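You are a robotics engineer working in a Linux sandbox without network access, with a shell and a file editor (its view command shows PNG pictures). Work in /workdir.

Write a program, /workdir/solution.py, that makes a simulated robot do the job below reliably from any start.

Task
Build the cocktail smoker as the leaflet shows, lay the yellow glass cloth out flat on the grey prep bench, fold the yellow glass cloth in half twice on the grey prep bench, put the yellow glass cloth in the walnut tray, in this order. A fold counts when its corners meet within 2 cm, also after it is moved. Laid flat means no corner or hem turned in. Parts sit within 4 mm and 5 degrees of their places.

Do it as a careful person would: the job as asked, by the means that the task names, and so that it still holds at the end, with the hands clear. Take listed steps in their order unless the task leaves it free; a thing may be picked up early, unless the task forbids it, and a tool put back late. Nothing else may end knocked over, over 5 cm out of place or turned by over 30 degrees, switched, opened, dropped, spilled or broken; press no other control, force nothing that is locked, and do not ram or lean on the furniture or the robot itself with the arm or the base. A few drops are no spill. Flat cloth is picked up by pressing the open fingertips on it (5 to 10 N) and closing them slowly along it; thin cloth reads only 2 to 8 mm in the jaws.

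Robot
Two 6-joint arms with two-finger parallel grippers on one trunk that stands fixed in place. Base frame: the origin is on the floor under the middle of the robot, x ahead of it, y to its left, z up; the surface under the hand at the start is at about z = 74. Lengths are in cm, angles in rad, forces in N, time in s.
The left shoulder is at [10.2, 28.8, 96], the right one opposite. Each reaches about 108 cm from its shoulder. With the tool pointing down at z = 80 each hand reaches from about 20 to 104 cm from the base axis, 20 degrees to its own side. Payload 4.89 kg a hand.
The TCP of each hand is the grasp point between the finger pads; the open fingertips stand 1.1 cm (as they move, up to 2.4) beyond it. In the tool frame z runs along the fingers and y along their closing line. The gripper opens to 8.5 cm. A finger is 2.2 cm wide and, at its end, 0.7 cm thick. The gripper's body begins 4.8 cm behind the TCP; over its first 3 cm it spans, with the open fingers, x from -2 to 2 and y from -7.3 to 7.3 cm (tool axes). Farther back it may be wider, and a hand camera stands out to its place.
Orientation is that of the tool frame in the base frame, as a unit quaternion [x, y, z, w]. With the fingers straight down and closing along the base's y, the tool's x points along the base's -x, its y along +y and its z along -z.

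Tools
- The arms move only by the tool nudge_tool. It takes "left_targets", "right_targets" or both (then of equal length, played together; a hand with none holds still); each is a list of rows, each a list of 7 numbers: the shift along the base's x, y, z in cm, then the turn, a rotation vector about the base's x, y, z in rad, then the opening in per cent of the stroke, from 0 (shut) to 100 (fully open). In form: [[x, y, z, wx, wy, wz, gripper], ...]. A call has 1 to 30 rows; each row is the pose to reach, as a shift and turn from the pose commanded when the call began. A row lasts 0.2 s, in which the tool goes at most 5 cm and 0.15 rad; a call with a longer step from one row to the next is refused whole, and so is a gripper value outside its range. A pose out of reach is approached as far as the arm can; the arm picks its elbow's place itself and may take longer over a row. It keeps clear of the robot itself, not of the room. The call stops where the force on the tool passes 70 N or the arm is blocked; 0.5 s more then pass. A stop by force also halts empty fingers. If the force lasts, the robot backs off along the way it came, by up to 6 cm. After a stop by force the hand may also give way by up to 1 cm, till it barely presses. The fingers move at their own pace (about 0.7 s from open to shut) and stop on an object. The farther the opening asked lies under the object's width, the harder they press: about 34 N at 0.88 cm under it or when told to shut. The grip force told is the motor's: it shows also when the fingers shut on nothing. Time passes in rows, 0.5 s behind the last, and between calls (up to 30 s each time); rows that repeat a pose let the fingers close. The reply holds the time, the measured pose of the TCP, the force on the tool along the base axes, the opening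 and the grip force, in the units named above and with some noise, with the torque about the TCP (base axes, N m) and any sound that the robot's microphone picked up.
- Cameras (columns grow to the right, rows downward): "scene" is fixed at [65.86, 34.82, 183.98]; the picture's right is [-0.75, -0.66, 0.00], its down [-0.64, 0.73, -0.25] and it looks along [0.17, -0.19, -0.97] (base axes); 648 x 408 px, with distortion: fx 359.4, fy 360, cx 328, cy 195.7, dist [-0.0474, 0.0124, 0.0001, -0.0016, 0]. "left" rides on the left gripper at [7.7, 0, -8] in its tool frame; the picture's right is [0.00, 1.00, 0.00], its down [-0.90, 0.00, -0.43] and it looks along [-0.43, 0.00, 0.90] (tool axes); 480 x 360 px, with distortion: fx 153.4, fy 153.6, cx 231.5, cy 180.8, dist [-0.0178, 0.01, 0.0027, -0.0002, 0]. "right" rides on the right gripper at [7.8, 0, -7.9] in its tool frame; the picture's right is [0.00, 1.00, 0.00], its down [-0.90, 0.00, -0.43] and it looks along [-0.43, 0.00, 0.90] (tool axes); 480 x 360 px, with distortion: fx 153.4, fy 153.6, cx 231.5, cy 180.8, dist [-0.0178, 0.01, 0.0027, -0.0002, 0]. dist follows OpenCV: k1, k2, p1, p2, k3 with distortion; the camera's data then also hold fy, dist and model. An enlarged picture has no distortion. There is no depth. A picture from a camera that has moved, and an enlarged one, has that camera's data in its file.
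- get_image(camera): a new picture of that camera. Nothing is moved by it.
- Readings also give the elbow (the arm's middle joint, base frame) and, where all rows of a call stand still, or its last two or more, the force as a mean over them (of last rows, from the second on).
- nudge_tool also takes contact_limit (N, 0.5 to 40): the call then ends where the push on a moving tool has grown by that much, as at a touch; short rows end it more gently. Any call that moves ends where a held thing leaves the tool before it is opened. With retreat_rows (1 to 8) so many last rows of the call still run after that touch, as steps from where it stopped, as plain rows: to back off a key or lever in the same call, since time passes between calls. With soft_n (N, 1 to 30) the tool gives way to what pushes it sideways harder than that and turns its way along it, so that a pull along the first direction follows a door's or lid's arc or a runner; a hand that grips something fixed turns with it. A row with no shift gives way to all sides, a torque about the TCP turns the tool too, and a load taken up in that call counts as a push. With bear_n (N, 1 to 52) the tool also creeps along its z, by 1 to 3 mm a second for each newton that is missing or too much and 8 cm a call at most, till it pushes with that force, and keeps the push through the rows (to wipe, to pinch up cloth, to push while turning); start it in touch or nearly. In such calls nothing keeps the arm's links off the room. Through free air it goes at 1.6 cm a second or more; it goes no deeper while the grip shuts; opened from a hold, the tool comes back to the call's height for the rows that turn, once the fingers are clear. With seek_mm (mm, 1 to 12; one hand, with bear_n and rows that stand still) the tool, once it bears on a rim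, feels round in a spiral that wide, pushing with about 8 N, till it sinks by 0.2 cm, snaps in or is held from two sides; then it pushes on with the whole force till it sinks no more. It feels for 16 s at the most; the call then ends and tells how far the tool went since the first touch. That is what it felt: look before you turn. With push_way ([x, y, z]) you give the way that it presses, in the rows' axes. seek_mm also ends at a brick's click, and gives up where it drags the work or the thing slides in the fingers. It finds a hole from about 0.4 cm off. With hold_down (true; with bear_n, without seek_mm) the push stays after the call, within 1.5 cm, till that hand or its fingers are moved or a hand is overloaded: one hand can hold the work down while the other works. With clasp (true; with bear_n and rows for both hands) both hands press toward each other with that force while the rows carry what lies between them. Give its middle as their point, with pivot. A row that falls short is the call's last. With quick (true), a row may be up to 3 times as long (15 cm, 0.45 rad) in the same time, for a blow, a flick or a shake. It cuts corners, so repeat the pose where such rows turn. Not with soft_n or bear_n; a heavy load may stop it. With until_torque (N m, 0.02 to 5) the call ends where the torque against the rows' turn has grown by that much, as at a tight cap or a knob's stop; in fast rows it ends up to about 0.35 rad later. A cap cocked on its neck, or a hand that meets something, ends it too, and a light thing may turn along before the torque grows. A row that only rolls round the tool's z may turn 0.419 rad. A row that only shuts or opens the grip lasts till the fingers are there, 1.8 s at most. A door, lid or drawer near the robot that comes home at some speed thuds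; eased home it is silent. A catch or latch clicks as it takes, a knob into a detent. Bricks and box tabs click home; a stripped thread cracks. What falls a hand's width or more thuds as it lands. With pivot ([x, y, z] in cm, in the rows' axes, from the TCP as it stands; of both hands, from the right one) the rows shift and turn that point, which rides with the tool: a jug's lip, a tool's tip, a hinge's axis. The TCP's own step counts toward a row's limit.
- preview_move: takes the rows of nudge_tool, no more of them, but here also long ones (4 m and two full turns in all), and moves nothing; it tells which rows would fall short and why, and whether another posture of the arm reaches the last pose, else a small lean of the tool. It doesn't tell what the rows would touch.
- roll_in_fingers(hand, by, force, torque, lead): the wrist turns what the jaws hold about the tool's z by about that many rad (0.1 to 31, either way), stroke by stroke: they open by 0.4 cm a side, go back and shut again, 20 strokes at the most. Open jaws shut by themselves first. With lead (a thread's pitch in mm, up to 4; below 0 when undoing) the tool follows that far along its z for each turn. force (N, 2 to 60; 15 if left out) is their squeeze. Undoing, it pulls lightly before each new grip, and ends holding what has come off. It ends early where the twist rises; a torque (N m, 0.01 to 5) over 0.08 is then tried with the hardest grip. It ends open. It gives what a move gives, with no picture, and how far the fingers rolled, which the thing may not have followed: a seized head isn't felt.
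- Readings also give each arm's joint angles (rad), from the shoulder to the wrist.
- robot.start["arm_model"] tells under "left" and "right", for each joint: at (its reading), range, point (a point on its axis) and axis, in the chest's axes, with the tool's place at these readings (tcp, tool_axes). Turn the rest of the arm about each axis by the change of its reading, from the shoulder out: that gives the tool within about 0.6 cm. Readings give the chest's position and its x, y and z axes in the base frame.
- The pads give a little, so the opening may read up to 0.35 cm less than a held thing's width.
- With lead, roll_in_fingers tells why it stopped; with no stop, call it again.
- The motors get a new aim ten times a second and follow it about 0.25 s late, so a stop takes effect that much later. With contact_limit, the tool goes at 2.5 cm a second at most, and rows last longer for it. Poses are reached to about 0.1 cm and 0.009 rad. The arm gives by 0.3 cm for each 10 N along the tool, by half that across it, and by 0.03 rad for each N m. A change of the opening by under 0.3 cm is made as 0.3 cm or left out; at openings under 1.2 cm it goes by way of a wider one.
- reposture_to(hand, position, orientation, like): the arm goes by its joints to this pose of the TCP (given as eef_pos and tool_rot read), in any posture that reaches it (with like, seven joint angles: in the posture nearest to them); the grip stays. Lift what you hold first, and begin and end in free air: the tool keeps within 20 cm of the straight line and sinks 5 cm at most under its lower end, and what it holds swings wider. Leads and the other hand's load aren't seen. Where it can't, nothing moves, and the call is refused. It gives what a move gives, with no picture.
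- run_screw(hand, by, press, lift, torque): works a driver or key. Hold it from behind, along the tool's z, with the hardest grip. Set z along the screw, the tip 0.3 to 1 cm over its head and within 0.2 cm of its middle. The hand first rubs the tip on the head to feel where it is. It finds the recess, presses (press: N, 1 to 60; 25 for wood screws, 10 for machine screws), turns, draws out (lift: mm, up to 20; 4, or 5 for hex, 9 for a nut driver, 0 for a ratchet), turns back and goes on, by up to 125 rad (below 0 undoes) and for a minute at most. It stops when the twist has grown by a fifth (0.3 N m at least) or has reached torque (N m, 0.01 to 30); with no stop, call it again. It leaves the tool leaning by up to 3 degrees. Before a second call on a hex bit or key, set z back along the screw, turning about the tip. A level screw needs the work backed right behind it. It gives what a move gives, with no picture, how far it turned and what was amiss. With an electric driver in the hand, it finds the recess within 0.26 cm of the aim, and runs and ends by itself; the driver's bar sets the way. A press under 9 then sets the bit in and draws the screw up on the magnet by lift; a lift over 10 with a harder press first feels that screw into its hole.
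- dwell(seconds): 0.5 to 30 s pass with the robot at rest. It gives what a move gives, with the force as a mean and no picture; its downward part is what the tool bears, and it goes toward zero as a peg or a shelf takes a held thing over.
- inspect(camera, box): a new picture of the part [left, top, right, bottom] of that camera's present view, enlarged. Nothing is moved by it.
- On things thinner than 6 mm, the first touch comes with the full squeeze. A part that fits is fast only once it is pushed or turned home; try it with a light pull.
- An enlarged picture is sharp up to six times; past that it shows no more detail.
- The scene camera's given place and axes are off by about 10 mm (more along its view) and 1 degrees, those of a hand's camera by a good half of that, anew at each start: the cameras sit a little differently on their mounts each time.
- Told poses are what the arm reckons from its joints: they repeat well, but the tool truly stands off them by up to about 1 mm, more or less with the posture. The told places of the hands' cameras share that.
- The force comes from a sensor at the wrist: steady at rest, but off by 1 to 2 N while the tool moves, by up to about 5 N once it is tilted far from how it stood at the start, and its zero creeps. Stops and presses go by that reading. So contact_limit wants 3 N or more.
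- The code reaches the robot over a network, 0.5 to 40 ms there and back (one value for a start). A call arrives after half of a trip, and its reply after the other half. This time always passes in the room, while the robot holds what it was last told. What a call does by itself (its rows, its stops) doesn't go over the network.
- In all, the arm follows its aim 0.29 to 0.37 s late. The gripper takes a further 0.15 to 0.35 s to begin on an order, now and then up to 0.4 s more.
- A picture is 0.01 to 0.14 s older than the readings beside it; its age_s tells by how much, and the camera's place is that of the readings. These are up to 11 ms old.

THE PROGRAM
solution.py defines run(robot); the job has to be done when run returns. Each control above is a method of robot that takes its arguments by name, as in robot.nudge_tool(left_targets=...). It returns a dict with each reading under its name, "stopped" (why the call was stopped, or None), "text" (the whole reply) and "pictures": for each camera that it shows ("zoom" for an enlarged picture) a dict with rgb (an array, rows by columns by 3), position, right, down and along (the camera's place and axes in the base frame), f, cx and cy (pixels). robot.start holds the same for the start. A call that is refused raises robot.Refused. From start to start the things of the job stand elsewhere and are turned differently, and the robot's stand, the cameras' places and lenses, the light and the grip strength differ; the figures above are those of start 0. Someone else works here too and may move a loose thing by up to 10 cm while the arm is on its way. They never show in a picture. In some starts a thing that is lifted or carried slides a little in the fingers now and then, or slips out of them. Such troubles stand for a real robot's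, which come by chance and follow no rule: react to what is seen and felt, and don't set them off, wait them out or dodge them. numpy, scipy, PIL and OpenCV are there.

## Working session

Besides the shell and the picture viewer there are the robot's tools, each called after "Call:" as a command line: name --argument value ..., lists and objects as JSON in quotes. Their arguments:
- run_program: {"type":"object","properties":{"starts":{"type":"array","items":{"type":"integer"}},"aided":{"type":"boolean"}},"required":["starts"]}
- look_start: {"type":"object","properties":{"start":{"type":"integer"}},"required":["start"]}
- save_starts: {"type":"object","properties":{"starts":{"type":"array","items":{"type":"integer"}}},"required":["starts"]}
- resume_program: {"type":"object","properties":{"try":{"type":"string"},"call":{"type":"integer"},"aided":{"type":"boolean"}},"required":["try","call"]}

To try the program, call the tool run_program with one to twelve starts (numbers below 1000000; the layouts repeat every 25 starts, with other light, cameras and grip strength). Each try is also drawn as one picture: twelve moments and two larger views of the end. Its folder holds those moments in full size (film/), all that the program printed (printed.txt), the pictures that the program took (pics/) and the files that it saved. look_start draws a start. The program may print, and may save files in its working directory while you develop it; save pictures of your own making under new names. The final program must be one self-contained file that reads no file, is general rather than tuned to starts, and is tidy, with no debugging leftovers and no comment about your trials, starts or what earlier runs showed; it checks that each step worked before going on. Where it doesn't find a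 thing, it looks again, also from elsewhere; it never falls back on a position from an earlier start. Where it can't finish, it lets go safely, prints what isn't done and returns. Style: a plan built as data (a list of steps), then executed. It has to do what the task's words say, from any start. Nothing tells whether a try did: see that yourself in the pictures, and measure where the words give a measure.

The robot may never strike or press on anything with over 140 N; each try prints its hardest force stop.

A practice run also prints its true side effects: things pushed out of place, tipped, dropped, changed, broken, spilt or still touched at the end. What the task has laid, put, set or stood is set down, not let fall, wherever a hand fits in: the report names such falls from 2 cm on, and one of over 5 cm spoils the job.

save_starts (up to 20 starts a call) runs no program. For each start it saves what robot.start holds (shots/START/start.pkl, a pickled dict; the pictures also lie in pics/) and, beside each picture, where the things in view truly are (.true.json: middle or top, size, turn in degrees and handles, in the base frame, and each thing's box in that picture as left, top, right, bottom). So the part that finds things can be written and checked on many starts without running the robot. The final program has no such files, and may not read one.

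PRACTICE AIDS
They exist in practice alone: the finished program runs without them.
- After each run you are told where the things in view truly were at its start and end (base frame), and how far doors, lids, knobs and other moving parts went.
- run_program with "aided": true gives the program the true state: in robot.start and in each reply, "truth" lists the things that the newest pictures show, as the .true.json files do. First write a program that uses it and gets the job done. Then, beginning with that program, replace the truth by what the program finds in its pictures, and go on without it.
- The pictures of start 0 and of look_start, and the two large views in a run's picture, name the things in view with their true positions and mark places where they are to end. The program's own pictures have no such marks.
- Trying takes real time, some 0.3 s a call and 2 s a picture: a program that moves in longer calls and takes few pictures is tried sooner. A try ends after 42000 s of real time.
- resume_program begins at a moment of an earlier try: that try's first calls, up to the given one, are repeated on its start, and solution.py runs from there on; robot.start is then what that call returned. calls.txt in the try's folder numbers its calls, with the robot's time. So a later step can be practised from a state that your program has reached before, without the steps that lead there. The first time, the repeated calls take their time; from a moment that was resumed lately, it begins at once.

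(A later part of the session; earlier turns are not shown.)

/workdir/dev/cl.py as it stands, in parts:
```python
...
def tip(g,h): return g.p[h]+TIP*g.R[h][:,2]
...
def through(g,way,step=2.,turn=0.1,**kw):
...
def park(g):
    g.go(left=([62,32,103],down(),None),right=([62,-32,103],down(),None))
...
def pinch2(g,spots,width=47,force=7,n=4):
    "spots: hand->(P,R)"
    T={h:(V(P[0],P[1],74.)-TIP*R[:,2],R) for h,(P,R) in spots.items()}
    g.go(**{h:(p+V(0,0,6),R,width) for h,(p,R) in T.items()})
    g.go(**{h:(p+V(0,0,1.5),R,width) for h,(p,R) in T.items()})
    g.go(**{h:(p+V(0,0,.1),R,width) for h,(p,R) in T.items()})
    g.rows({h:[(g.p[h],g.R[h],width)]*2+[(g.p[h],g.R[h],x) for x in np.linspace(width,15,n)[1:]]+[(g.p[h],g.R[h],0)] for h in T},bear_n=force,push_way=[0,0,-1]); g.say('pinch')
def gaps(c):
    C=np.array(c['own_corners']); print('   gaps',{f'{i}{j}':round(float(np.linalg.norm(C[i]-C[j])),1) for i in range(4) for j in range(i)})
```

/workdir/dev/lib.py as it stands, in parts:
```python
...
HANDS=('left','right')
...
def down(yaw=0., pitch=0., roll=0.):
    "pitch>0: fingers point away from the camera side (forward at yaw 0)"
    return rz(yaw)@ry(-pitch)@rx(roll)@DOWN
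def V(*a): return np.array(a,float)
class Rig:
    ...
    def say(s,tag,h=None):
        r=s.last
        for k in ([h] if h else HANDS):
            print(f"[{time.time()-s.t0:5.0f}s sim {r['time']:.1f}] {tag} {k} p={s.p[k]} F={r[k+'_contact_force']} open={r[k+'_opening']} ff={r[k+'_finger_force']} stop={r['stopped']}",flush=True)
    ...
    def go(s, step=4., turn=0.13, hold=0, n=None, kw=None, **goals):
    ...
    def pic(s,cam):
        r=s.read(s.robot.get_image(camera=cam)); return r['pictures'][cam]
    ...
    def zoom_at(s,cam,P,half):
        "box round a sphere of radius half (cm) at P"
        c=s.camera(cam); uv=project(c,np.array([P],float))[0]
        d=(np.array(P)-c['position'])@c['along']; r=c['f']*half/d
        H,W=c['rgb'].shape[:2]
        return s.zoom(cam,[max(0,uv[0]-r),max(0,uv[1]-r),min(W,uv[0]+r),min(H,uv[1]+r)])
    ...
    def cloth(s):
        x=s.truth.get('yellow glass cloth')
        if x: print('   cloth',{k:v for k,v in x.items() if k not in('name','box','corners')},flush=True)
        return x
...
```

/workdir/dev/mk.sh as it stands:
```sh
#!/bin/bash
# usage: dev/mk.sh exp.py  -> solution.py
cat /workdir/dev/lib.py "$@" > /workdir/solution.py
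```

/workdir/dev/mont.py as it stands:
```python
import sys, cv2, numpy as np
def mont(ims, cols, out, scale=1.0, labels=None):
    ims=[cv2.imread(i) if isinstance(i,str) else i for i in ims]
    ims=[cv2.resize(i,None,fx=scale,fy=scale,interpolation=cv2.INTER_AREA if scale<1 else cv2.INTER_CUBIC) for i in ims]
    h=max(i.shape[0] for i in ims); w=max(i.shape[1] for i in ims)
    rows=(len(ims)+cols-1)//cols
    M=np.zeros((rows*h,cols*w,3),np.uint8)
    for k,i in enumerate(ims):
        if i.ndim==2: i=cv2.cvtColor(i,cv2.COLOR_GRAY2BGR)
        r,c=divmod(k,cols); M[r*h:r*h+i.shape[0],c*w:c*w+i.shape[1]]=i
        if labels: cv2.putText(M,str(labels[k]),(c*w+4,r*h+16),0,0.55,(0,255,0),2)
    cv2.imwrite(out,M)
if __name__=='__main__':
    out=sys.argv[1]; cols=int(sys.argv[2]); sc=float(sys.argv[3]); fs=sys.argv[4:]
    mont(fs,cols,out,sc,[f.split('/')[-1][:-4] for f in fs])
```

View /workdir/view/a.png

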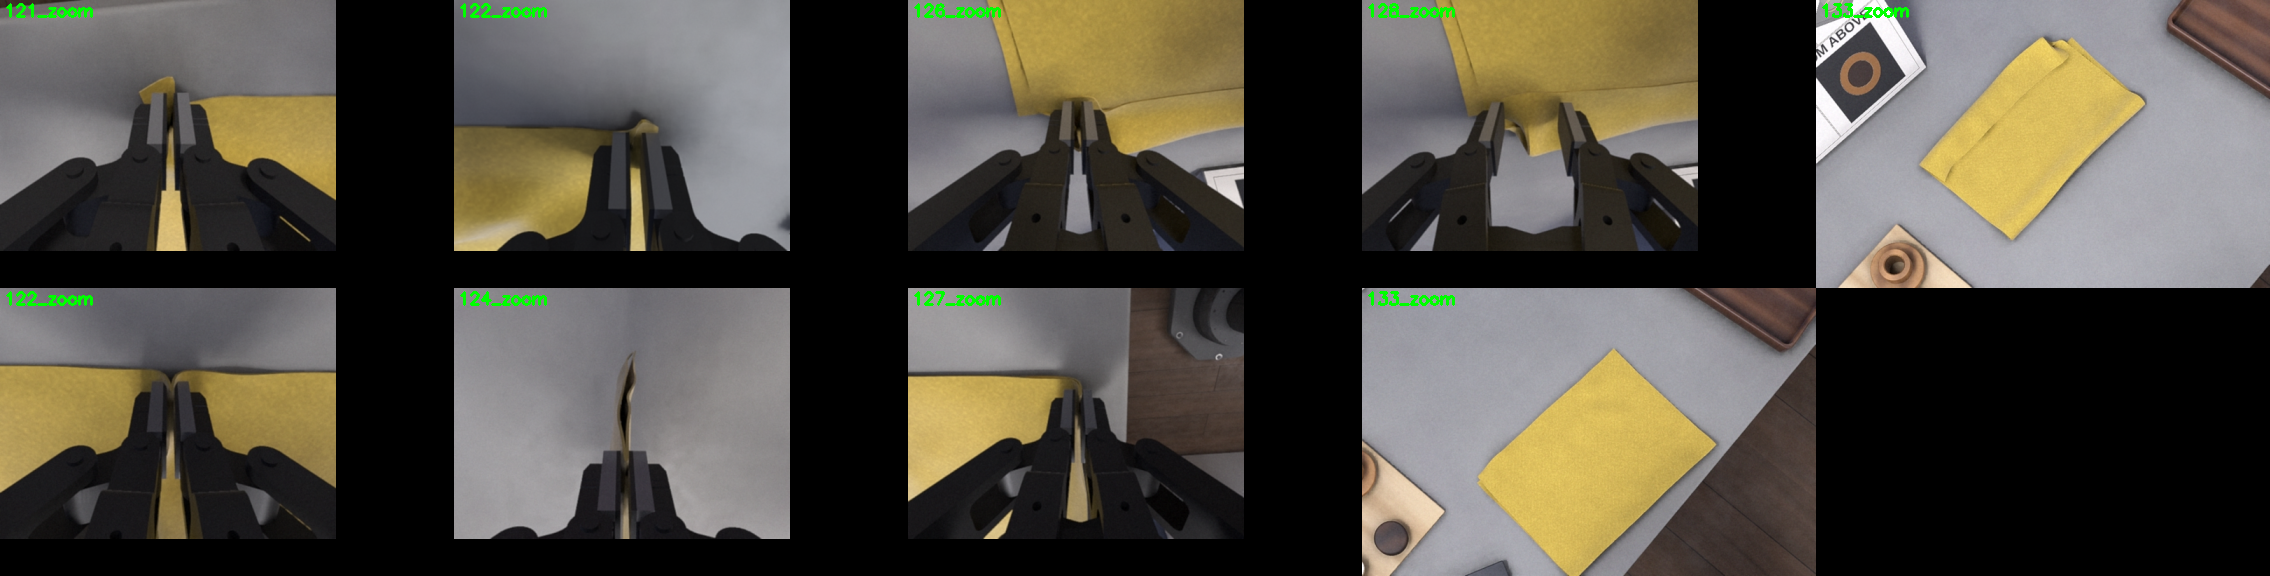

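```bash
cd /workdir; tail -1 runs/015_start0/calls.txt; cat > dev/e10.py <<'E'

def run(robot):
    g=Rig(robot); g.pic('scene'); c=g.cloth()
    C=np.array(c['own_corners']); C[:,2]=74
    a=(C[0]+C[1])/2; b=(C[2]+C[3])/2; v=(b-a)/np.linalg.norm(b-a); u=V(v[1],-v[0],0); ang=np.arctan2(u[1],u[0])
    A=(a+b)/2-1.5*u; B=(a+b)/2-18.3*u; L=np.linalg.norm(A-B); mid=(A+B)/2
    def two(m,L):
        return {'left':(m+u*L/2,down(ang-np.pi,0.),None),'right':(m-u*L/2,down(ang,0.25),None)}
    print(g.last['left_joint angles'])
    w=two(mid,L)
    g.go(left=([72,15,97],down(ang-np.pi/2),55))
    g.go(left=(w['left'][0]+V(0,0,15),w['left'][1],55),right=(w['right'][0]+V(-3,-5,15),w['right'][1],55)); g.say('over')
    print(g.last['left_joint angles'])
    pinch2(g,{h:w[h][:2] for h in w},width=55); g.cloth()
    g.zoom_at('right',tip(g,'right'),6); g.zoom_at('left',tip(g,'left'),6)
    L+=0.3
    through(g,[two(mid+V(0,0,z),L) for z in (3,10,17)]); g.say('up'); gaps(g.cloth())
    g.zoom_at('right',tip(g,'right')-V(0,0,6),8); g.zoom_at('left',tip(g,'left')-V(0,0,6),8)
    through(g,[two(mid+v*(3-x)+V(0,0,z),L) for x,z in ((0,14.5),(3,11.5),(8,7),(13,3),(16,0.8))],step=1.5); g.say('laid'); gaps(g.cloth())
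    g.zoom_at('right',tip(g,'right'),8)
    g.go(left=(None,None,30),right=(None,None,30),hold=1); gaps(g.cloth())
    g.go(left=(g.p['left']+V(0,0,10),None,None),right=(g.p['right']+V(0,0,10),None,None),step=2)
    g.go(left=([70,25,100],down(-np.pi/2),None),right=([58,-30,100],down(),None))
    park(g)
    g.zoom_at('scene',[70,-2,74],15); gaps(g.cloth())
E
dev/mk.sh dev/cl.py dev/e10.py
```

```text
103 151.7 s inspect
```

Call:
resume_program --try "runs/015_start0" --call 103 --aided true

```text
start 0: the program ran to its end; ended at 184 s after 22 calls; force stops 0; side effects: none; picture: runs/016_start0/film.png
truly, at the start (base frame, cm): serving slate middle [67.6, 31.7, 75.1], turned -116.0 degrees; small rocks glass middle [90.2, 48.8, 77.8], turned -44.0 degrees; oak smoker top middle [93.7, 28.8, 77.0], turned -179.0 degrees; steel burner cup middle [84.3, 37.9, 76.2], turned -179.0 degrees; dark smoker lid middle [83.4, 31.5, 75.9], turned 87.0 degrees; yellow glass cloth middle [81.9, -1.3, 76.0], its own corners [[84.1, -10.0, 74.1], [72.7, -2.2, 74.4], [70.1, -5.6, 74.4], [95.0, 2.1, 74.1]], 34% lying open; grey prep bench top [96.8, 2.3, 74.0], turned -90.0 degrees; cloth tray top [75.5, -36.6, 74.6], turned -86.0 degrees; walnut tray middle [75.5, -36.6, 75.3], turned -86.0 degrees; smoker board middle [89.4, 33.5, 74.4], turned -89.0 degrees
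truly, at the end (base frame, cm): serving slate middle [67.6, 31.7, 75.1], turned -116.0 degrees; small rocks glass middle [90.2, 48.8, 77.8], turned -44.0 degrees; oak smoker top middle [93.7, 28.8, 77.0], turned -179.0 degrees; steel burner cup middle [84.3, 37.9, 76.2], turned -179.0 degrees; dark smoker lid middle [83.4, 31.5, 75.9], turned 87.0 degrees; yellow glass cloth middle [69.7, -3.3, 74.5], its own corners [[80.2, -0.2, 74.2], [79.8, 1.8, 74.1], [79.7, 2.7, 74.1], [79.8, 2.2, 74.3]], 27% lying open; grey prep bench top [96.8, 2.3, 74.0], turned -90.0 degrees; cloth tray top [75.5, -36.6, 74.6], turned -86.0 degrees; walnut tray middle [75.5, -36.6, 75.3], turned -86.0 degrees; smoker board middle [89.4, 33.5, 74.4], turned -89.0 degrees; small white bowl middle [65.3, -62.2, 75.4], turned 180.0 degrees
   cloth {'centre': [69.9, 4.7, 74.2], 'top_z': 75.6, 'own_corners': [[78.3, -10.1, 74.3], [78.1, -9.5, 74.1], [80.1, 17.9, 74.1], [80.6, 17.2, 74.1]], 'lies_open': 0.51}
[-0.063, 0.18, 0.0, 1.663, 1.838, 1.569, -0.059]
[    5s sim 158.4] over left p=[77.74  4.01 89.04] F=[-0.7, 0.2, 1.0] open=4.65 ff=0.1 stop=None
[    5s sim 158.4] over right p=[58.02  0.34 88.98] F=[0.5, -0.3, 0.6] open=4.67 ff=0.1 stop=None
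[0.319, 0.862, 0.0, 0.979, 1.84, 1.564, -2.904]
[   27s sim 166.1] pinch left p=[77.83  3.97 76.55] F=[-1.2, 0.2, 6.1] open=0.25 ff=33.7 stop=None
[   27s sim 166.1] pinch right p=[60.49  5.38 76.63] F=[-0.3, 0.7, 7.5] open=0.33 ff=33.8 stop=None
   cloth {'centre': [70.1, 4.6, 74.3], 'top_z': 76.1, 'own_corners': [[78.7, -8.1, 74.3], [78.6, -7.8, 74.1], [80.5, 15.8, 74.1], [80.6, 15.1, 74.2]], 'lies_open': 0.45}
[   44s sim 169.0] up left p=[77.83  4.   93.11] F=[-1.7, 0.2, 0.0] open=0.25 ff=33.5 stop=None
[   44s sim 169.0] up right p=[60.29  5.26 92.95] F=[2.2, -0.5, -0.1] open=0.33 ff=33.3 stop=None
   cloth {'centre': [70.0, 4.5, 84.9], 'top_z': 92.4, 'own_corners': [[79.7, 2.3, 79.1], [79.0, 2.2, 78.6], [79.2, 4.9, 78.1], [79.6, 4.8, 79.6]], 'lies_open': 0.08}
   gaps {'10': 0.9, '20': 2.8, '21': 2.8, '30': 2.6, '31': 2.8, '32': 1.6}
[   64s sim 173.6] laid left p=[76.84 -8.99 77.22] F=[-3.3, 0.8, 1.6] open=0.25 ff=33.5 stop=None
[   64s sim 173.6] laid right p=[59.28 -7.48 77.21] F=[3.6, -0.6, 2.4] open=0.4 ff=34.1 stop=None
   cloth {'centre': [69.6, -3.2, 74.5], 'top_z': 76.9, 'own_corners': [[80.1, -0.2, 74.2], [79.6, 1.8, 74.1], [79.6, 2.6, 74.1], [79.7, 2.0, 74.3]], 'lies_open': 0.25}
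   gaps {'10': 2.1, '20': 2.8, '21': 0.8, '30': 2.2, '31': 0.3, '32': 0.6}
   cloth {'centre': [69.7, -3.2, 74.5], 'top_z': 76.8, 'own_corners': [[80.2, -0.2, 74.2], [79.7, 1.8, 74.1], [79.7, 2.7, 74.1], [79.8, 2.1, 74.3]], 'lies_open': 0.26}
   gaps {'10': 2.1, '20': 2.9, '21': 0.9, '30': 2.3, '31': 0.4, '32': 0.6}
   cloth {'centre': [69.7, -3.3, 74.5], 'top_z': 76.5, 'own_corners': [[80.2, -0.2, 74.2], [79.8, 1.8, 74.1], [79.7, 2.7, 74.1], [79.8, 2.2, 74.3]], 'lies_open': 0.27}
   gaps {'10': 2.0, '20': 2.9, '21': 0.9, '30': 2.4, '31': 0.4, '32': 0.5}
```

```bash
cd /workdir; grep -E '^\[|SHORT' runs/016*/printed.txt | cut -c1-200; python3 dev/mont.py view/a.png 3 0.8 $(ls runs/016*/pics/*zoom.png | tail -6)
```

```text
[-0.063, 0.18, 0.0, 1.663, 1.838, 1.569, -0.059]
[    5s sim 158.4] over left p=[77.74  4.01 89.04] F=[-0.7, 0.2, 1.0] open=4.65 ff=0.1 stop=None
[    5s sim 158.4] over right p=[58.02  0.34 88.98] F=[0.5, -0.3, 0.6] open=4.67 ff=0.1 stop=None
[0.319, 0.862, 0.0, 0.979, 1.84, 1.564, -2.904]
[   27s sim 166.1] pinch left p=[77.83  3.97 76.55] F=[-1.2, 0.2, 6.1] open=0.25 ff=33.7 stop=None
[   27s sim 166.1] pinch right p=[60.49  5.38 76.63] F=[-0.3, 0.7, 7.5] open=0.33 ff=33.8 stop=None
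[   44s sim 169.0] up left p=[77.83  4.   93.11] F=[-1.7, 0.2, 0.0] open=0.25 ff=33.5 stop=None
[   44s sim 169.0] up right p=[60.29  5.26 92.95] F=[2.2, -0.5, -0.1] open=0.33 ff=33.3 stop=None
[   64s sim 173.6] laid left p=[76.84 -8.99 77.22] F=[-3.3, 0.8, 1.6] open=0.25 ff=33.5 stop=None
[   64s sim 173.6] laid right p=[59.28 -7.48 77.21] F=[3.6, -0.6, 2.4] open=0.4 ff=34.1 stop=None
```

View /workdir/view/a.png

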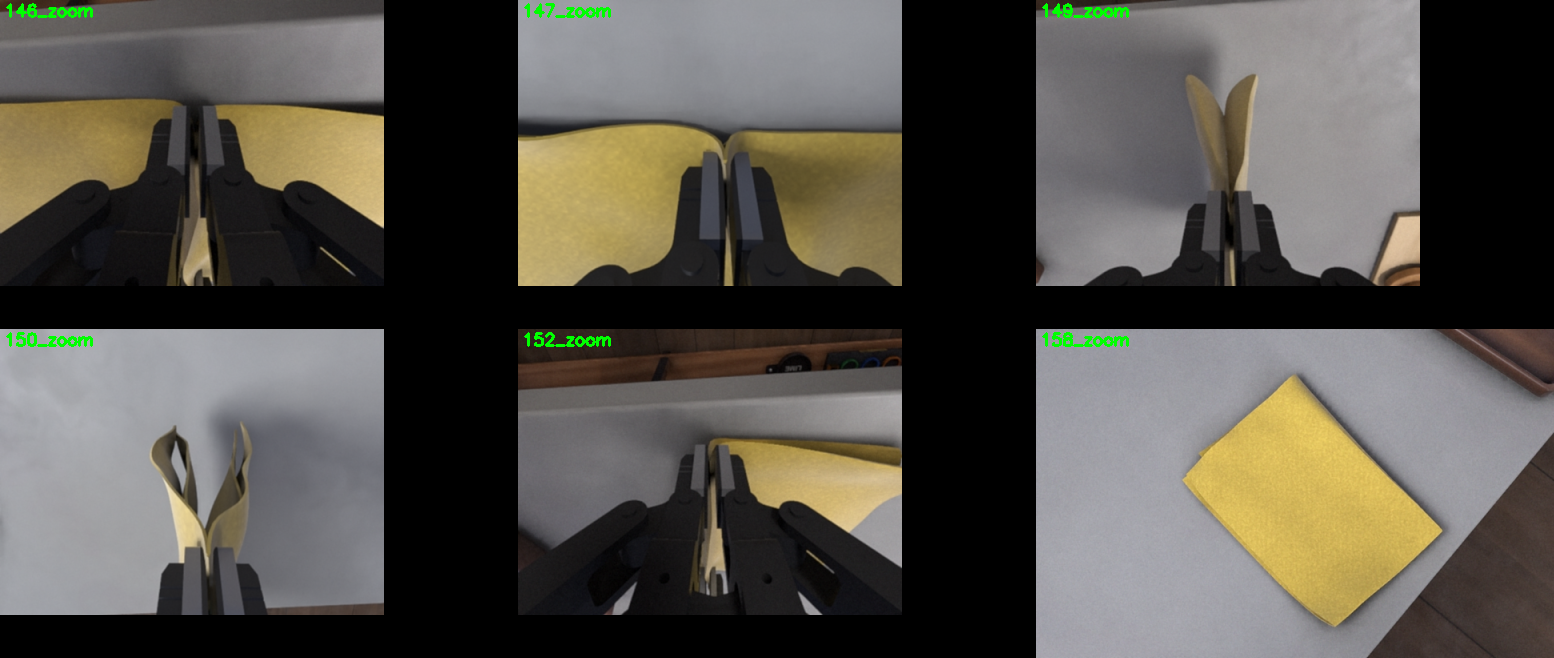

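```bash
cd /workdir; tail -14 runs/016_start0/calls.txt | tr '\n' ';'; cat > dev/e11.py <<'E'

def run(robot):
    g=Rig(robot); g.g['left']=g.g['right']=0
    A,B=tip(g,'left'),tip(g,'right'); mid=(A+B)/2; L=np.linalg.norm(A-B); a0=np.arctan2(*(A-B)[1::-1])
    def two(m,ang,lean,roll=0.):
        u=V(np.cos(ang),np.sin(ang),0); T=Rot.from_rotvec(u*roll).as_matrix()
        return {'left':(m+u*L/2,T@down(ang-np.pi,0.),None),'right':(m-u*L/2,T@down(ang,lean),None)}
    if MODE=='edge':
        way=[two(mid+(V(54,4,91)-mid)*s,a0+(np.pi/2-a0)*s,0.25) for s in np.linspace(0.1,1,10)]
        way+=[two(V(x,4,z),np.pi/2,0.25) for x,z in ((54,78),(58,76),(74,75))]
        through(g,way,step=2)
    if MODE=='drag':
        v=V(-np.sin(a0),np.cos(a0),0); mid[2]=74
        way=[two(mid+v*(10-x)+V(0,0,z),a0,0.25,r) for x,z,r in ((0,15,0),(0,13,0),(3,11,0.1),(9,9,.3),(15,6,.5),(20,3,.7),(24,1.3,.7))]
        through(g,way,step=1.5)
    g.say('laid'); gaps(g.cloth())
    g.zoom_at('right',tip(g,'right'),8)
    g.go(left=(None,None,25),right=(None,None,25),hold=1)
    g.go(**{h:(g.p[h]-5*g.R[h][:,2]+V(0,0,4),None,None) for h in HANDS},step=2)
    gaps(g.cloth()); g.zoom_at('right',tip(g,'right')-V(0,0,9),14)
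E
(echo "MODE='edge'"; cat dev/e11.py) > /tmp/x.py; dev/mk.sh dev/cl.py /tmp/x.py
```

```text
112 166.2 s get_image;113 166.2 s get_image;114 166.3 s inspect;115 166.3 s inspect;116 169.0 s nudge_tool;117 169.1 s inspect;118 169.1 s inspect;119 173.6 s nudge_tool;120 173.6 s inspect;121 175.3 s nudge_tool;122 177.0 s nudge_tool;123 180.4 s nudge_tool;124 183.7 s nudge_tool;125 183.7 s inspect;
```

Call:
resume_program --try "runs/016_start0" --call 116 --aided true

```text
start 0: the program ran to its end; ended at 182 s after 9 calls; force stops 0; side effects: none; picture: runs/017_start0/film.png
truly, at the start (base frame, cm): serving slate middle [67.6, 31.7, 75.1], turned -116.0 degrees; small rocks glass middle [90.2, 48.8, 77.8], turned -44.0 degrees; oak smoker top middle [93.7, 28.8, 77.0], turned -179.0 degrees; steel burner cup middle [84.3, 37.9, 76.2], turned -179.0 degrees; dark smoker lid middle [83.4, 31.5, 75.9], turned 87.0 degrees; yellow glass cloth middle [81.9, -1.3, 76.0], its own corners [[84.1, -10.0, 74.1], [72.7, -2.2, 74.4], [70.1, -5.6, 74.4], [95.0, 2.1, 74.1]], 34% lying open; grey prep bench top [96.8, 2.3, 74.0], turned -90.0 degrees; cloth tray top [75.5, -36.6, 74.6], turned -86.0 degrees; walnut tray middle [75.5, -36.6, 75.3], turned -86.0 degrees; smoker board middle [89.4, 33.5, 74.4], turned -89.0 degrees
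truly, at the end (base frame, cm): serving slate middle [67.6, 31.7, 75.1], turned -116.0 degrees; small rocks glass middle [90.2, 48.8, 77.8], turned -44.0 degrees; oak smoker top middle [93.7, 28.8, 77.0], turned -179.0 degrees; steel burner cup middle [84.3, 37.9, 76.2], turned -179.0 degrees; dark smoker lid middle [83.4, 31.5, 75.9], turned 87.0 degrees; yellow glass cloth middle [67.3, 2.1, 74.8], its own corners [[63.1, 13.6, 74.8], [54.6, 1.7, 73.9], [54.8, 1.5, 74.1], [62.6, 13.2, 75.2]], 32% lying open; grey prep bench top [96.8, 2.3, 74.0], turned -90.0 degrees; smoker board middle [89.4, 33.5, 74.4], turned -89.0 degrees; walnut tray middle [75.5, -36.6, 75.3], turned -86.0 degrees
[   40s sim 178.2] laid left p=[74.05 12.5  77.42] F=[-0.6, -1.2, 1.5] open=0.25 ff=33.6 stop=None
[   40s sim 178.2] laid right p=[73.93 -5.08 77.47] F=[-1.5, -0.4, 2.0] open=0.35 ff=34.1 stop=None
   cloth {'centre': [67.2, 2.1, 74.9], 'top_z': 78.2, 'own_corners': [[63.2, 13.6, 75.0], [54.7, 1.6, 74.0], [54.8, 1.6, 74.7], [62.4, 13.1, 75.4]], 'lies_open': 0.29}
   gaps {'10': 14.7, '20': 14.7, '21': 0.7, '30': 1.0, '31': 13.9, '32': 13.8}
   cloth {'centre': [67.3, 2.1, 74.8], 'top_z': 78.1, 'own_corners': [[63.1, 13.6, 74.8], [54.6, 1.7, 73.9], [54.8, 1.5, 74.1], [62.6, 13.2, 75.2]], 'lies_open': 0.32}
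   gaps {'10': 14.7, '20': 14.7, '21': 0.3, '30': 0.8, '31': 14.1, '32': 14.1}
```

```bash
cd /workdir; (echo "MODE='drag'"; cat dev/e11.py) > /tmp/x.py; dev/mk.sh dev/cl.py /tmp/x.py
```

```text
(no output)
```

Call:
resume_program --try "runs/016_start0" --call 116 --aided true

```text
start 0: the program ran to its end; ended at 177 s after 8 calls; force stops 0; side effects: none; picture: runs/018_start0/film.png
truly, at the start (base frame, cm): serving slate middle [67.6, 31.7, 75.1], turned -116.0 degrees; small rocks glass middle [90.2, 48.8, 77.8], turned -44.0 degrees; oak smoker top middle [93.7, 28.8, 77.0], turned -179.0 degrees; steel burner cup middle [84.3, 37.9, 76.2], turned -179.0 degrees; dark smoker lid middle [83.4, 31.5, 75.9], turned 87.0 degrees; yellow glass cloth middle [81.9, -1.3, 76.0], its own corners [[84.1, -10.0, 74.1], [72.7, -2.2, 74.4], [70.1, -5.6, 74.4], [95.0, 2.1, 74.1]], 34% lying open; grey prep bench top [96.8, 2.3, 74.0], turned -90.0 degrees; cloth tray top [75.5, -36.6, 74.6], turned -86.0 degrees; walnut tray middle [75.5, -36.6, 75.3], turned -86.0 degrees; smoker board middle [89.4, 33.5, 74.4], turned -89.0 degrees
truly, at the end (base frame, cm): serving slate middle [67.6, 31.7, 75.1], turned -116.0 degrees; small rocks glass middle [90.2, 48.8, 77.8], turned -44.0 degrees; oak smoker top middle [93.7, 28.8, 77.0], turned -179.0 degrees; steel burner cup middle [84.3, 37.9, 76.2], turned -179.0 degrees; dark smoker lid middle [83.4, 31.5, 75.9], turned 87.0 degrees; yellow glass cloth middle [69.9, 1.0, 74.5], its own corners [[80.2, 4.6, 74.2], [79.5, 6.6, 74.1], [79.6, 7.8, 74.1], [79.7, 7.1, 74.3]], 28% lying open; grey prep bench top [96.8, 2.3, 74.0], turned -90.0 degrees; walnut tray middle [75.5,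 -36.6, 75.3], turned -86.0 degrees; smoker board middle [89.4, 33.5, 74.4], turned -89.0 degrees
SHORT left 8.10577976733261 None 2.046, 3.154, 1.122, 0.518]
right_elbow: [30.1, -35.02, 130.31]
left joints allow a turn about the tool's z of: [0.349, -5.585]
right joints allow a turn about the tool's z of: [2.443, -3.491]
chest position: [-0.01, 0.01, 95.99]
chest axes: [[1.0, -0.0001, 0.0], [0.0001, 1.0, 0.0], [0.0, 0.0, 1.0]]
SHORT right 7.5820775293264395 None 2.046, 3.154, 1.122, 0.518]
right_elbow: [30.1, -35.02, 130.31]
left joints allow a turn about the tool's z of: [0.349, -5.585]
right joints allow a turn about the tool's z of: [2.443, -3.491]
chest position: [-0.01, 0.01, 95.99]
chest axes: [[1.0, -0.0001, 0.0], [0.0001, 1.0, 0.0], [0.0, 0.0, 1.0]]
[   25s sim 174.5] laid left p=[77.16 -4.27 80.77] F=[-3.2, 0.8, 2.1] open=0.25 ff=33.9 stop=None
[   25s sim 174.5] laid right p=[59.59 -3.44 80.53] F=[-0.1, -2.1, 0.7] open=0.33 ff=33.5 stop=None
   cloth {'centre': [69.8, 1.5, 75.7], 'top_z': 80.2, 'own_corners': [[80.1, 4.4, 74.2], [79.4, 6.4, 74.1], [79.5, 7.7, 74.1], [79.6, 7.0, 74.3]], 'lies_open': 0.23}
   gaps {'10': 2.1, '20': 3.4, '21': 1.3, '30': 2.6, '31': 0.7, '32': 0.7}
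   cloth {'centre': [69.9, 1.0, 74.5], 'top_z': 76.7, 'own_corners': [[80.2, 4.6, 74.2], [79.5, 6.6, 74.1], [79.6, 7.8, 74.1], [79.7, 7.1, 74.3]], 'lies_open': 0.28}
   gaps {'10': 2.1, '20': 3.3, '21': 1.2, '30': 2.6, '31': 0.6, '32': 0.7}
```

```bash
cd /workdir; python3 dev/mont.py view/a.png 4 0.8 $(ls runs/017*/pics/*zoom.png | tail -2) $(ls runs/018*/pics/*zoom.png | tail -2)
```

```text
(no output)
```

View /workdir/view/a.png

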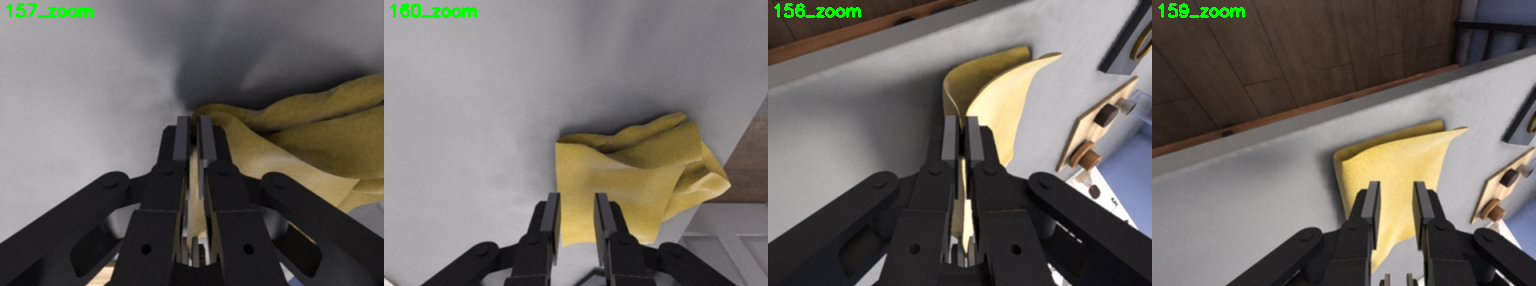

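```bash
cd /workdir; ls; ls dev; cat dev/lib.py; cat dev/cl.py; cat dev/mk.sh dev/pv.sh
```

```text
dev
pics
runs
shots
solution.py
start0
view
cl.py
e1.py
e10.py
e11.py
e2.py
e3.py
e4.py
e5.py
e6.py
e7.py
e8.py
e9.py
lay.py
lib.py
mk.sh
mont.py
pv.sh
import time, pickle
import numpy as np, cv2
from scipy.spatial.transform import Rotation as Rot
np.set_printoptions(precision=2, suppress=True, linewidth=160)
HANDS=('left','right')
DOWN=np.diag([-1.,1.,-1.])
def rz(a): return Rot.from_rotvec([0,0,a]).as_matrix()
def ry(a): return Rot.from_rotvec([0,a,0]).as_matrix()
def rx(a): return Rot.from_rotvec([a,0,0]).as_matrix()
def down(yaw=0., pitch=0., roll=0.):
    "pitch>0: fingers point away from the camera side (forward at yaw 0)"
    return rz(yaw)@ry(-pitch)@rx(roll)@DOWN
def V(*a): return np.array(a,float)
class Rig:
    def __init__(s, robot):
        s.robot=robot; s.p={}; s.R={}; s.g={}; s.t0=time.time(); s.last=None
        s.read(robot.start)
        for h in HANDS: s.g[h]=100. if s.last[h+'_opening']>8 else (0. if s.last[h+'_finger_force']>5 else s.last[h+'_opening']/8.5*100)
        s.log=[]
    def read(s,r):
        if 'left_eef_pos' in r:
            s.last=r
            for h in HANDS:
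                s.p[h]=np.array(r[h+'_eef_pos'],float); s.R[h]=Rot.from_quat(r[h+'_tool_rot']).as_matrix()
        if r.get('truth'): s.truth={x['name']:x for x in r['truth']}
        return r
    def say(s,tag,h=None):
        r=s.last
        for k in ([h] if h else HANDS):
            print(f"[{time.time()-s.t0:5.0f}s sim {r['time']:.1f}] {tag} {k} p={s.p[k]} F={r[k+'_contact_force']} open={r[k+'_opening']} ff={r[k+'_finger_force']} stop={r['stopped']}",flush=True)
    def rows(s, paths, **kw):
        "paths: hand -> list of (p,R,g)"
        n=len(next(iter(paths.values())))
        base={h:(s.p[h].copy(),s.R[h].copy()) for h in paths}
        for i in range(0,n,30):
            args={}
            for h,path in paths.items():
                p0,R0=base[h]
                args[h+'_targets']=[[*map(float,p-p0),*map(float,Rot.from_matrix(R@R0.T).as_rotvec()),float(g)] for p,R,g in path[i:i+30]]
                base[h]=path[min(i+29,n-1)][:2]; s.g[h]=path[min(i+29,n-1)][2]
            r=s.read(s.robot.nudge_tool(**args,**kw))
            if r['stopped']: break
        return r
    def go(s, step=4., turn=0.13, hold=0, n=None, kw=None, **goals):
        "goals: hand=(p,R,g) any None keeps"
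        full={}
        N=1
        for h,(p,R,g) in goals.items():
            p=s.p[h] if p is None else np.array(p,float); R=s.R[h] if R is None else R; g=s.g[h] if g is None else g
            w=Rot.from_matrix(R@s.R[h].T).as_rotvec(); full[h]=(p,w,g)
            N=max(N,int(np.ceil(np.linalg.norm(p-s.p[h])/step)),int(np.ceil(np.linalg.norm(w)/turn)))
        if n: N=max(N,n)
        u=np.r_[np.arange(1,N+1)/N,np.ones(hold)]
        paths={h:[(s.p[h]+(p-s.p[h])*a,Rot.from_rotvec(w*a).as_matrix()@s.R[h],s.g[h]+(g-s.g[h])*a) for a in u] for h,(p,w,g) in full.items()}
        return s.rows(paths,**(kw or {}))
    def pic(s,cam):
        r=s.read(s.robot.get_image(camera=cam)); return r['pictures'][cam]
    def zoom(s,cam,box):
        r=s.read(s.robot.inspect(camera=cam,box=[int(round(b)) for b in box])); return r['pictures']['zoom']
    def zoom_at(s,cam,P,half):
        "box round a sphere of radius half (cm) at P"
        c=s.camera(cam); uv=project(c,np.array([P],float))[0]
        d=(np.array(P)-c['position'])@c['along']; r=c['f']*half/d
        H,W=c['rgb'].shape[:2]
        return s.zoom(cam,[max(0,uv[0]-r),max(0,uv[1]-r),min(W,uv[0]+r),min(H,uv[1]+r)])
    def camera(s,cam):
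        c=dict(s.cams[cam]) if hasattr(s,'cams') else None
        if c is None:
            s.cams={}
            for k in ('scene','left','right'):
                s.cams[k]=s.robot.start['pictures'][k] if k in s.robot.start.get('pictures',{}) else s.pic(k)
            c=dict(s.cams[cam])
        if cam!='scene':
            R=s.R[cam]; c['position']=s.p[cam]+R@V(7.75,0,-8); c['right']=R@V(0,1,0); c['down']=R@V(-.904,0,-.428); c['along']=R@V(-.428,0,.904)
        return c
    def cloth(s):
        x=s.truth.get('yellow glass cloth')
        if x: print('   cloth',{k:v for k,v in x.items() if k not in('name','box','corners')},flush=True)
        return x
def project(c,P):
    d=np.asarray(P,float)-c['position']
    x=d@c['right']/(d@c['along']); y=d@c['down']/(d@c['along'])
    if 'dist' in c:
        k1,k2,p1,p2,k3=c['dist']; r2=x*x+y*y; k=1+k1*r2+k2*r2**2+k3*r2**3
        x,y=x*k+2*p1*x*y+p2*(r2+2*x*x),y*k+p1*(r2+2*y*y)+2*p2*x*y
    return np.stack([c['cx']+c['f']*x,c['cy']+c.get('fy',c['f'])*y],-1)
SH={'left':V(6,42,96),'right':V(6,-42,96)}
def spare(h,p,R):
    "cm of reach to spare"
    z=R[:,2]; w=np.asarray(p,float)-24.2*z-SH[h]; d=np.hypot(w[0],w[1]); sg=1 if h=='left' else -1
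    a=np.arctan2(w[1],w[0])+sg*np.arcsin(13.4/d); e=V(np.cos(a),np.sin(a),0); n=V(-e[1],e[0],0)
    ax=np.cross(z,n); ax/=np.linalg.norm(ax)
    q=w-10*ax
    return 81.7-np.hypot(q@e,q[2])
def lean(h,p,yaw,margin=2.,tip=2.4):
    "rotation with fingertip at p, leaning outward as little as needed"
    o=np.asarray(p,float)-SH[h]; o[2]=0; o/=np.linalg.norm(o)
    for t in np.arange(0,1.2,0.05):
        R=Rot.from_rotvec(t*np.cross(V(0,0,-1),o)).as_matrix()@down(yaw)
        if spare(h,p-tip*R[:,2],R)>margin: break
    return R

def pinch(g,h,P,R,width=40,force=7,tag=''):
    "P: point on the bench between the fingertips"
    z=R[:,2]; P=V(P[0],P[1],74.)
    g.go(**{h:(P-2.4*z+V(0,0,8),R,width)})
    g.go(**{h:(P-2.4*z+V(0,0,1.8),R,width)})
    g.go(**{h:(P-2.4*z+V(0,0,-1),R,width)},step=0.5,kw=dict(contact_limit=4)); g.say('touch'+tag,h)
    p,R=g.p[h],g.R[h]
    g.rows({h:[(p,R,w) for w in (width,width*.7,width*.4,0,0)]},bear_n=force); g.say('pinch'+tag,h)

TIP=2.4
def tip(g,h): return g.p[h]+TIP*g.R[h][:,2]
def leanc(h,p,yaw,margin=1.5,extra=None):
    o=np.asarray(p,float)-SH[h]; o[2]=0; o/=np.linalg.norm(o)
    B=down(yaw) if extra is None else Rot.from_rotvec(extra).as_matrix()@down(yaw)
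    for t in np.arange(0,1.4,0.01):
        R=Rot.from_rotvec(t*np.cross(V(0,0,-1),o)).as_matrix()@B
        if spare(h,p-TIP*R[:,2],R)>margin: break
    else: print('unreachable',h,p)
    return R
def through(g,way,step=2.,turn=0.1,**kw):
    "way: list of dict hand->(tip,R,grip); straight pieces between them"
    hs=list(way[0]); paths={h:[] for h in hs}; cur={h:(tip(g,h),g.R[h],g.g[h]) for h in hs}
    for w in way:
        w={h:(np.array(w[h][0],float),cur[h][1] if w[h][1] is None else w[h][1],cur[h][2] if w[h][2] is None else w[h][2]) for h in hs}
        rv={h:Rot.from_matrix(w[h][1]@cur[h][1].T).as_rotvec() for h in hs}
        n=int(np.ceil(max(1e-3,*(max(np.linalg.norm(w[h][0]-cur[h][0])/step,np.linalg.norm(rv[h])/turn) for h in hs))))
        for h in hs:
            for a in np.arange(1,n+1)/n:
                R=Rot.from_rotvec(a*rv[h]).as_matrix()@cur[h][1]
                paths[h].append((cur[h][0]+a*(w[h][0]-cur[h][0])-TIP*R[:,2],R,w[h][2]))
        cur=w
    r=g.rows(paths,**kw)
    for h in hs:
        e=np.linalg.norm(g.p[h]-paths[h][-1][0])
        if e>0.6: print('SHORT',h,e,r['stopped'],r['text'][-300:])
    return r
def pair(mid,ang,L,z=None,yaws=(0,0),extra=(None,None)):
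    "ang: direction from right hand to left hand"
    u=V(np.cos(ang),np.sin(ang),0); out={}
    for h,s,y,e in zip(HANDS,(1,-1),yaws,extra):
        p=np.array(mid,float)+s*u*L/2
        out[h]=(p,leanc(h,p,ang-np.pi/2+y,extra=e),None)
    return out
def sides(c):
    C=np.array(c['own_corners']); print('   sides',np.linalg.norm(C-np.roll(C,-1,0),axis=1),'diag',np.linalg.norm(C[0]-C[2]),np.linalg.norm(C[1]-C[3]))
def park(g):
    g.go(left=([62,32,103],down(),None),right=([62,-32,103],down(),None))
def slide(g,h,P,Q,yaw=0.,force=4,width=0):
    P=V(P[0],P[1],74.); Q=V(Q[0],Q[1],74.)
    R=leanc(h,max((P,Q),key=lambda p:np.linalg.norm(p-SH[h])),yaw); z=R[:,2]
    g.go(**{h:(P-TIP*z+V(0,0,8),R,width)})
    g.go(**{h:(P-TIP*z+V(0,0,1.8),R,width)})
    g.go(**{h:(P-TIP*z+V(0,0,-1),R,width)},step=0.5,kw=dict(contact_limit=3)); g.say('touch',h)
    g.go(**{h:(g.p[h]+Q-P,None,None)},step=0.8,kw=dict(bear_n=force,push_way=[0,0,-1])); g.say('slid',h)
    g.go(**{h:(g.p[h]+V(0,0,8),None,None)})
def pinch2(g,spots,width=47,force=7,n=4):
    "spots: hand->(P,R)"
    T={h:(V(P[0],P[1],74.)-TIP*R[:,2],R) for h,(P,R) in spots.items()}
    g.go(**{h:(p+V(0,0,6),R,width) for h,(p,R) in T.items()})
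    g.go(**{h:(p+V(0,0,1.5),R,width) for h,(p,R) in T.items()})
    g.go(**{h:(p+V(0,0,.1),R,width) for h,(p,R) in T.items()})
    g.rows({h:[(g.p[h],g.R[h],width)]*2+[(g.p[h],g.R[h],x) for x in np.linspace(width,15,n)[1:]]+[(g.p[h],g.R[h],0)] for h in T},bear_n=force,push_way=[0,0,-1]); g.say('pinch')
def gaps(c):
    C=np.array(c['own_corners']); print('   gaps',{f'{i}{j}':round(float(np.linalg.norm(C[i]-C[j])),1) for i in range(4) for j in range(i)})
#!/bin/bash
# usage: dev/mk.sh exp.py  -> solution.py
cat /workdir/dev/lib.py "$@" > /workdir/solution.py
#!/bin/bash
# usage: pv.sh run cols scale [pattern]
R=$(ls -d /workdir/runs/$1_* | head -1); rm -f /workdir/view/a.png
python3 /workdir/dev/mont.py /workdir/view/a.png $2 $3 $(ls $R/pics/*.png | grep -v '/000_' | grep -E "${4:-.}")
```

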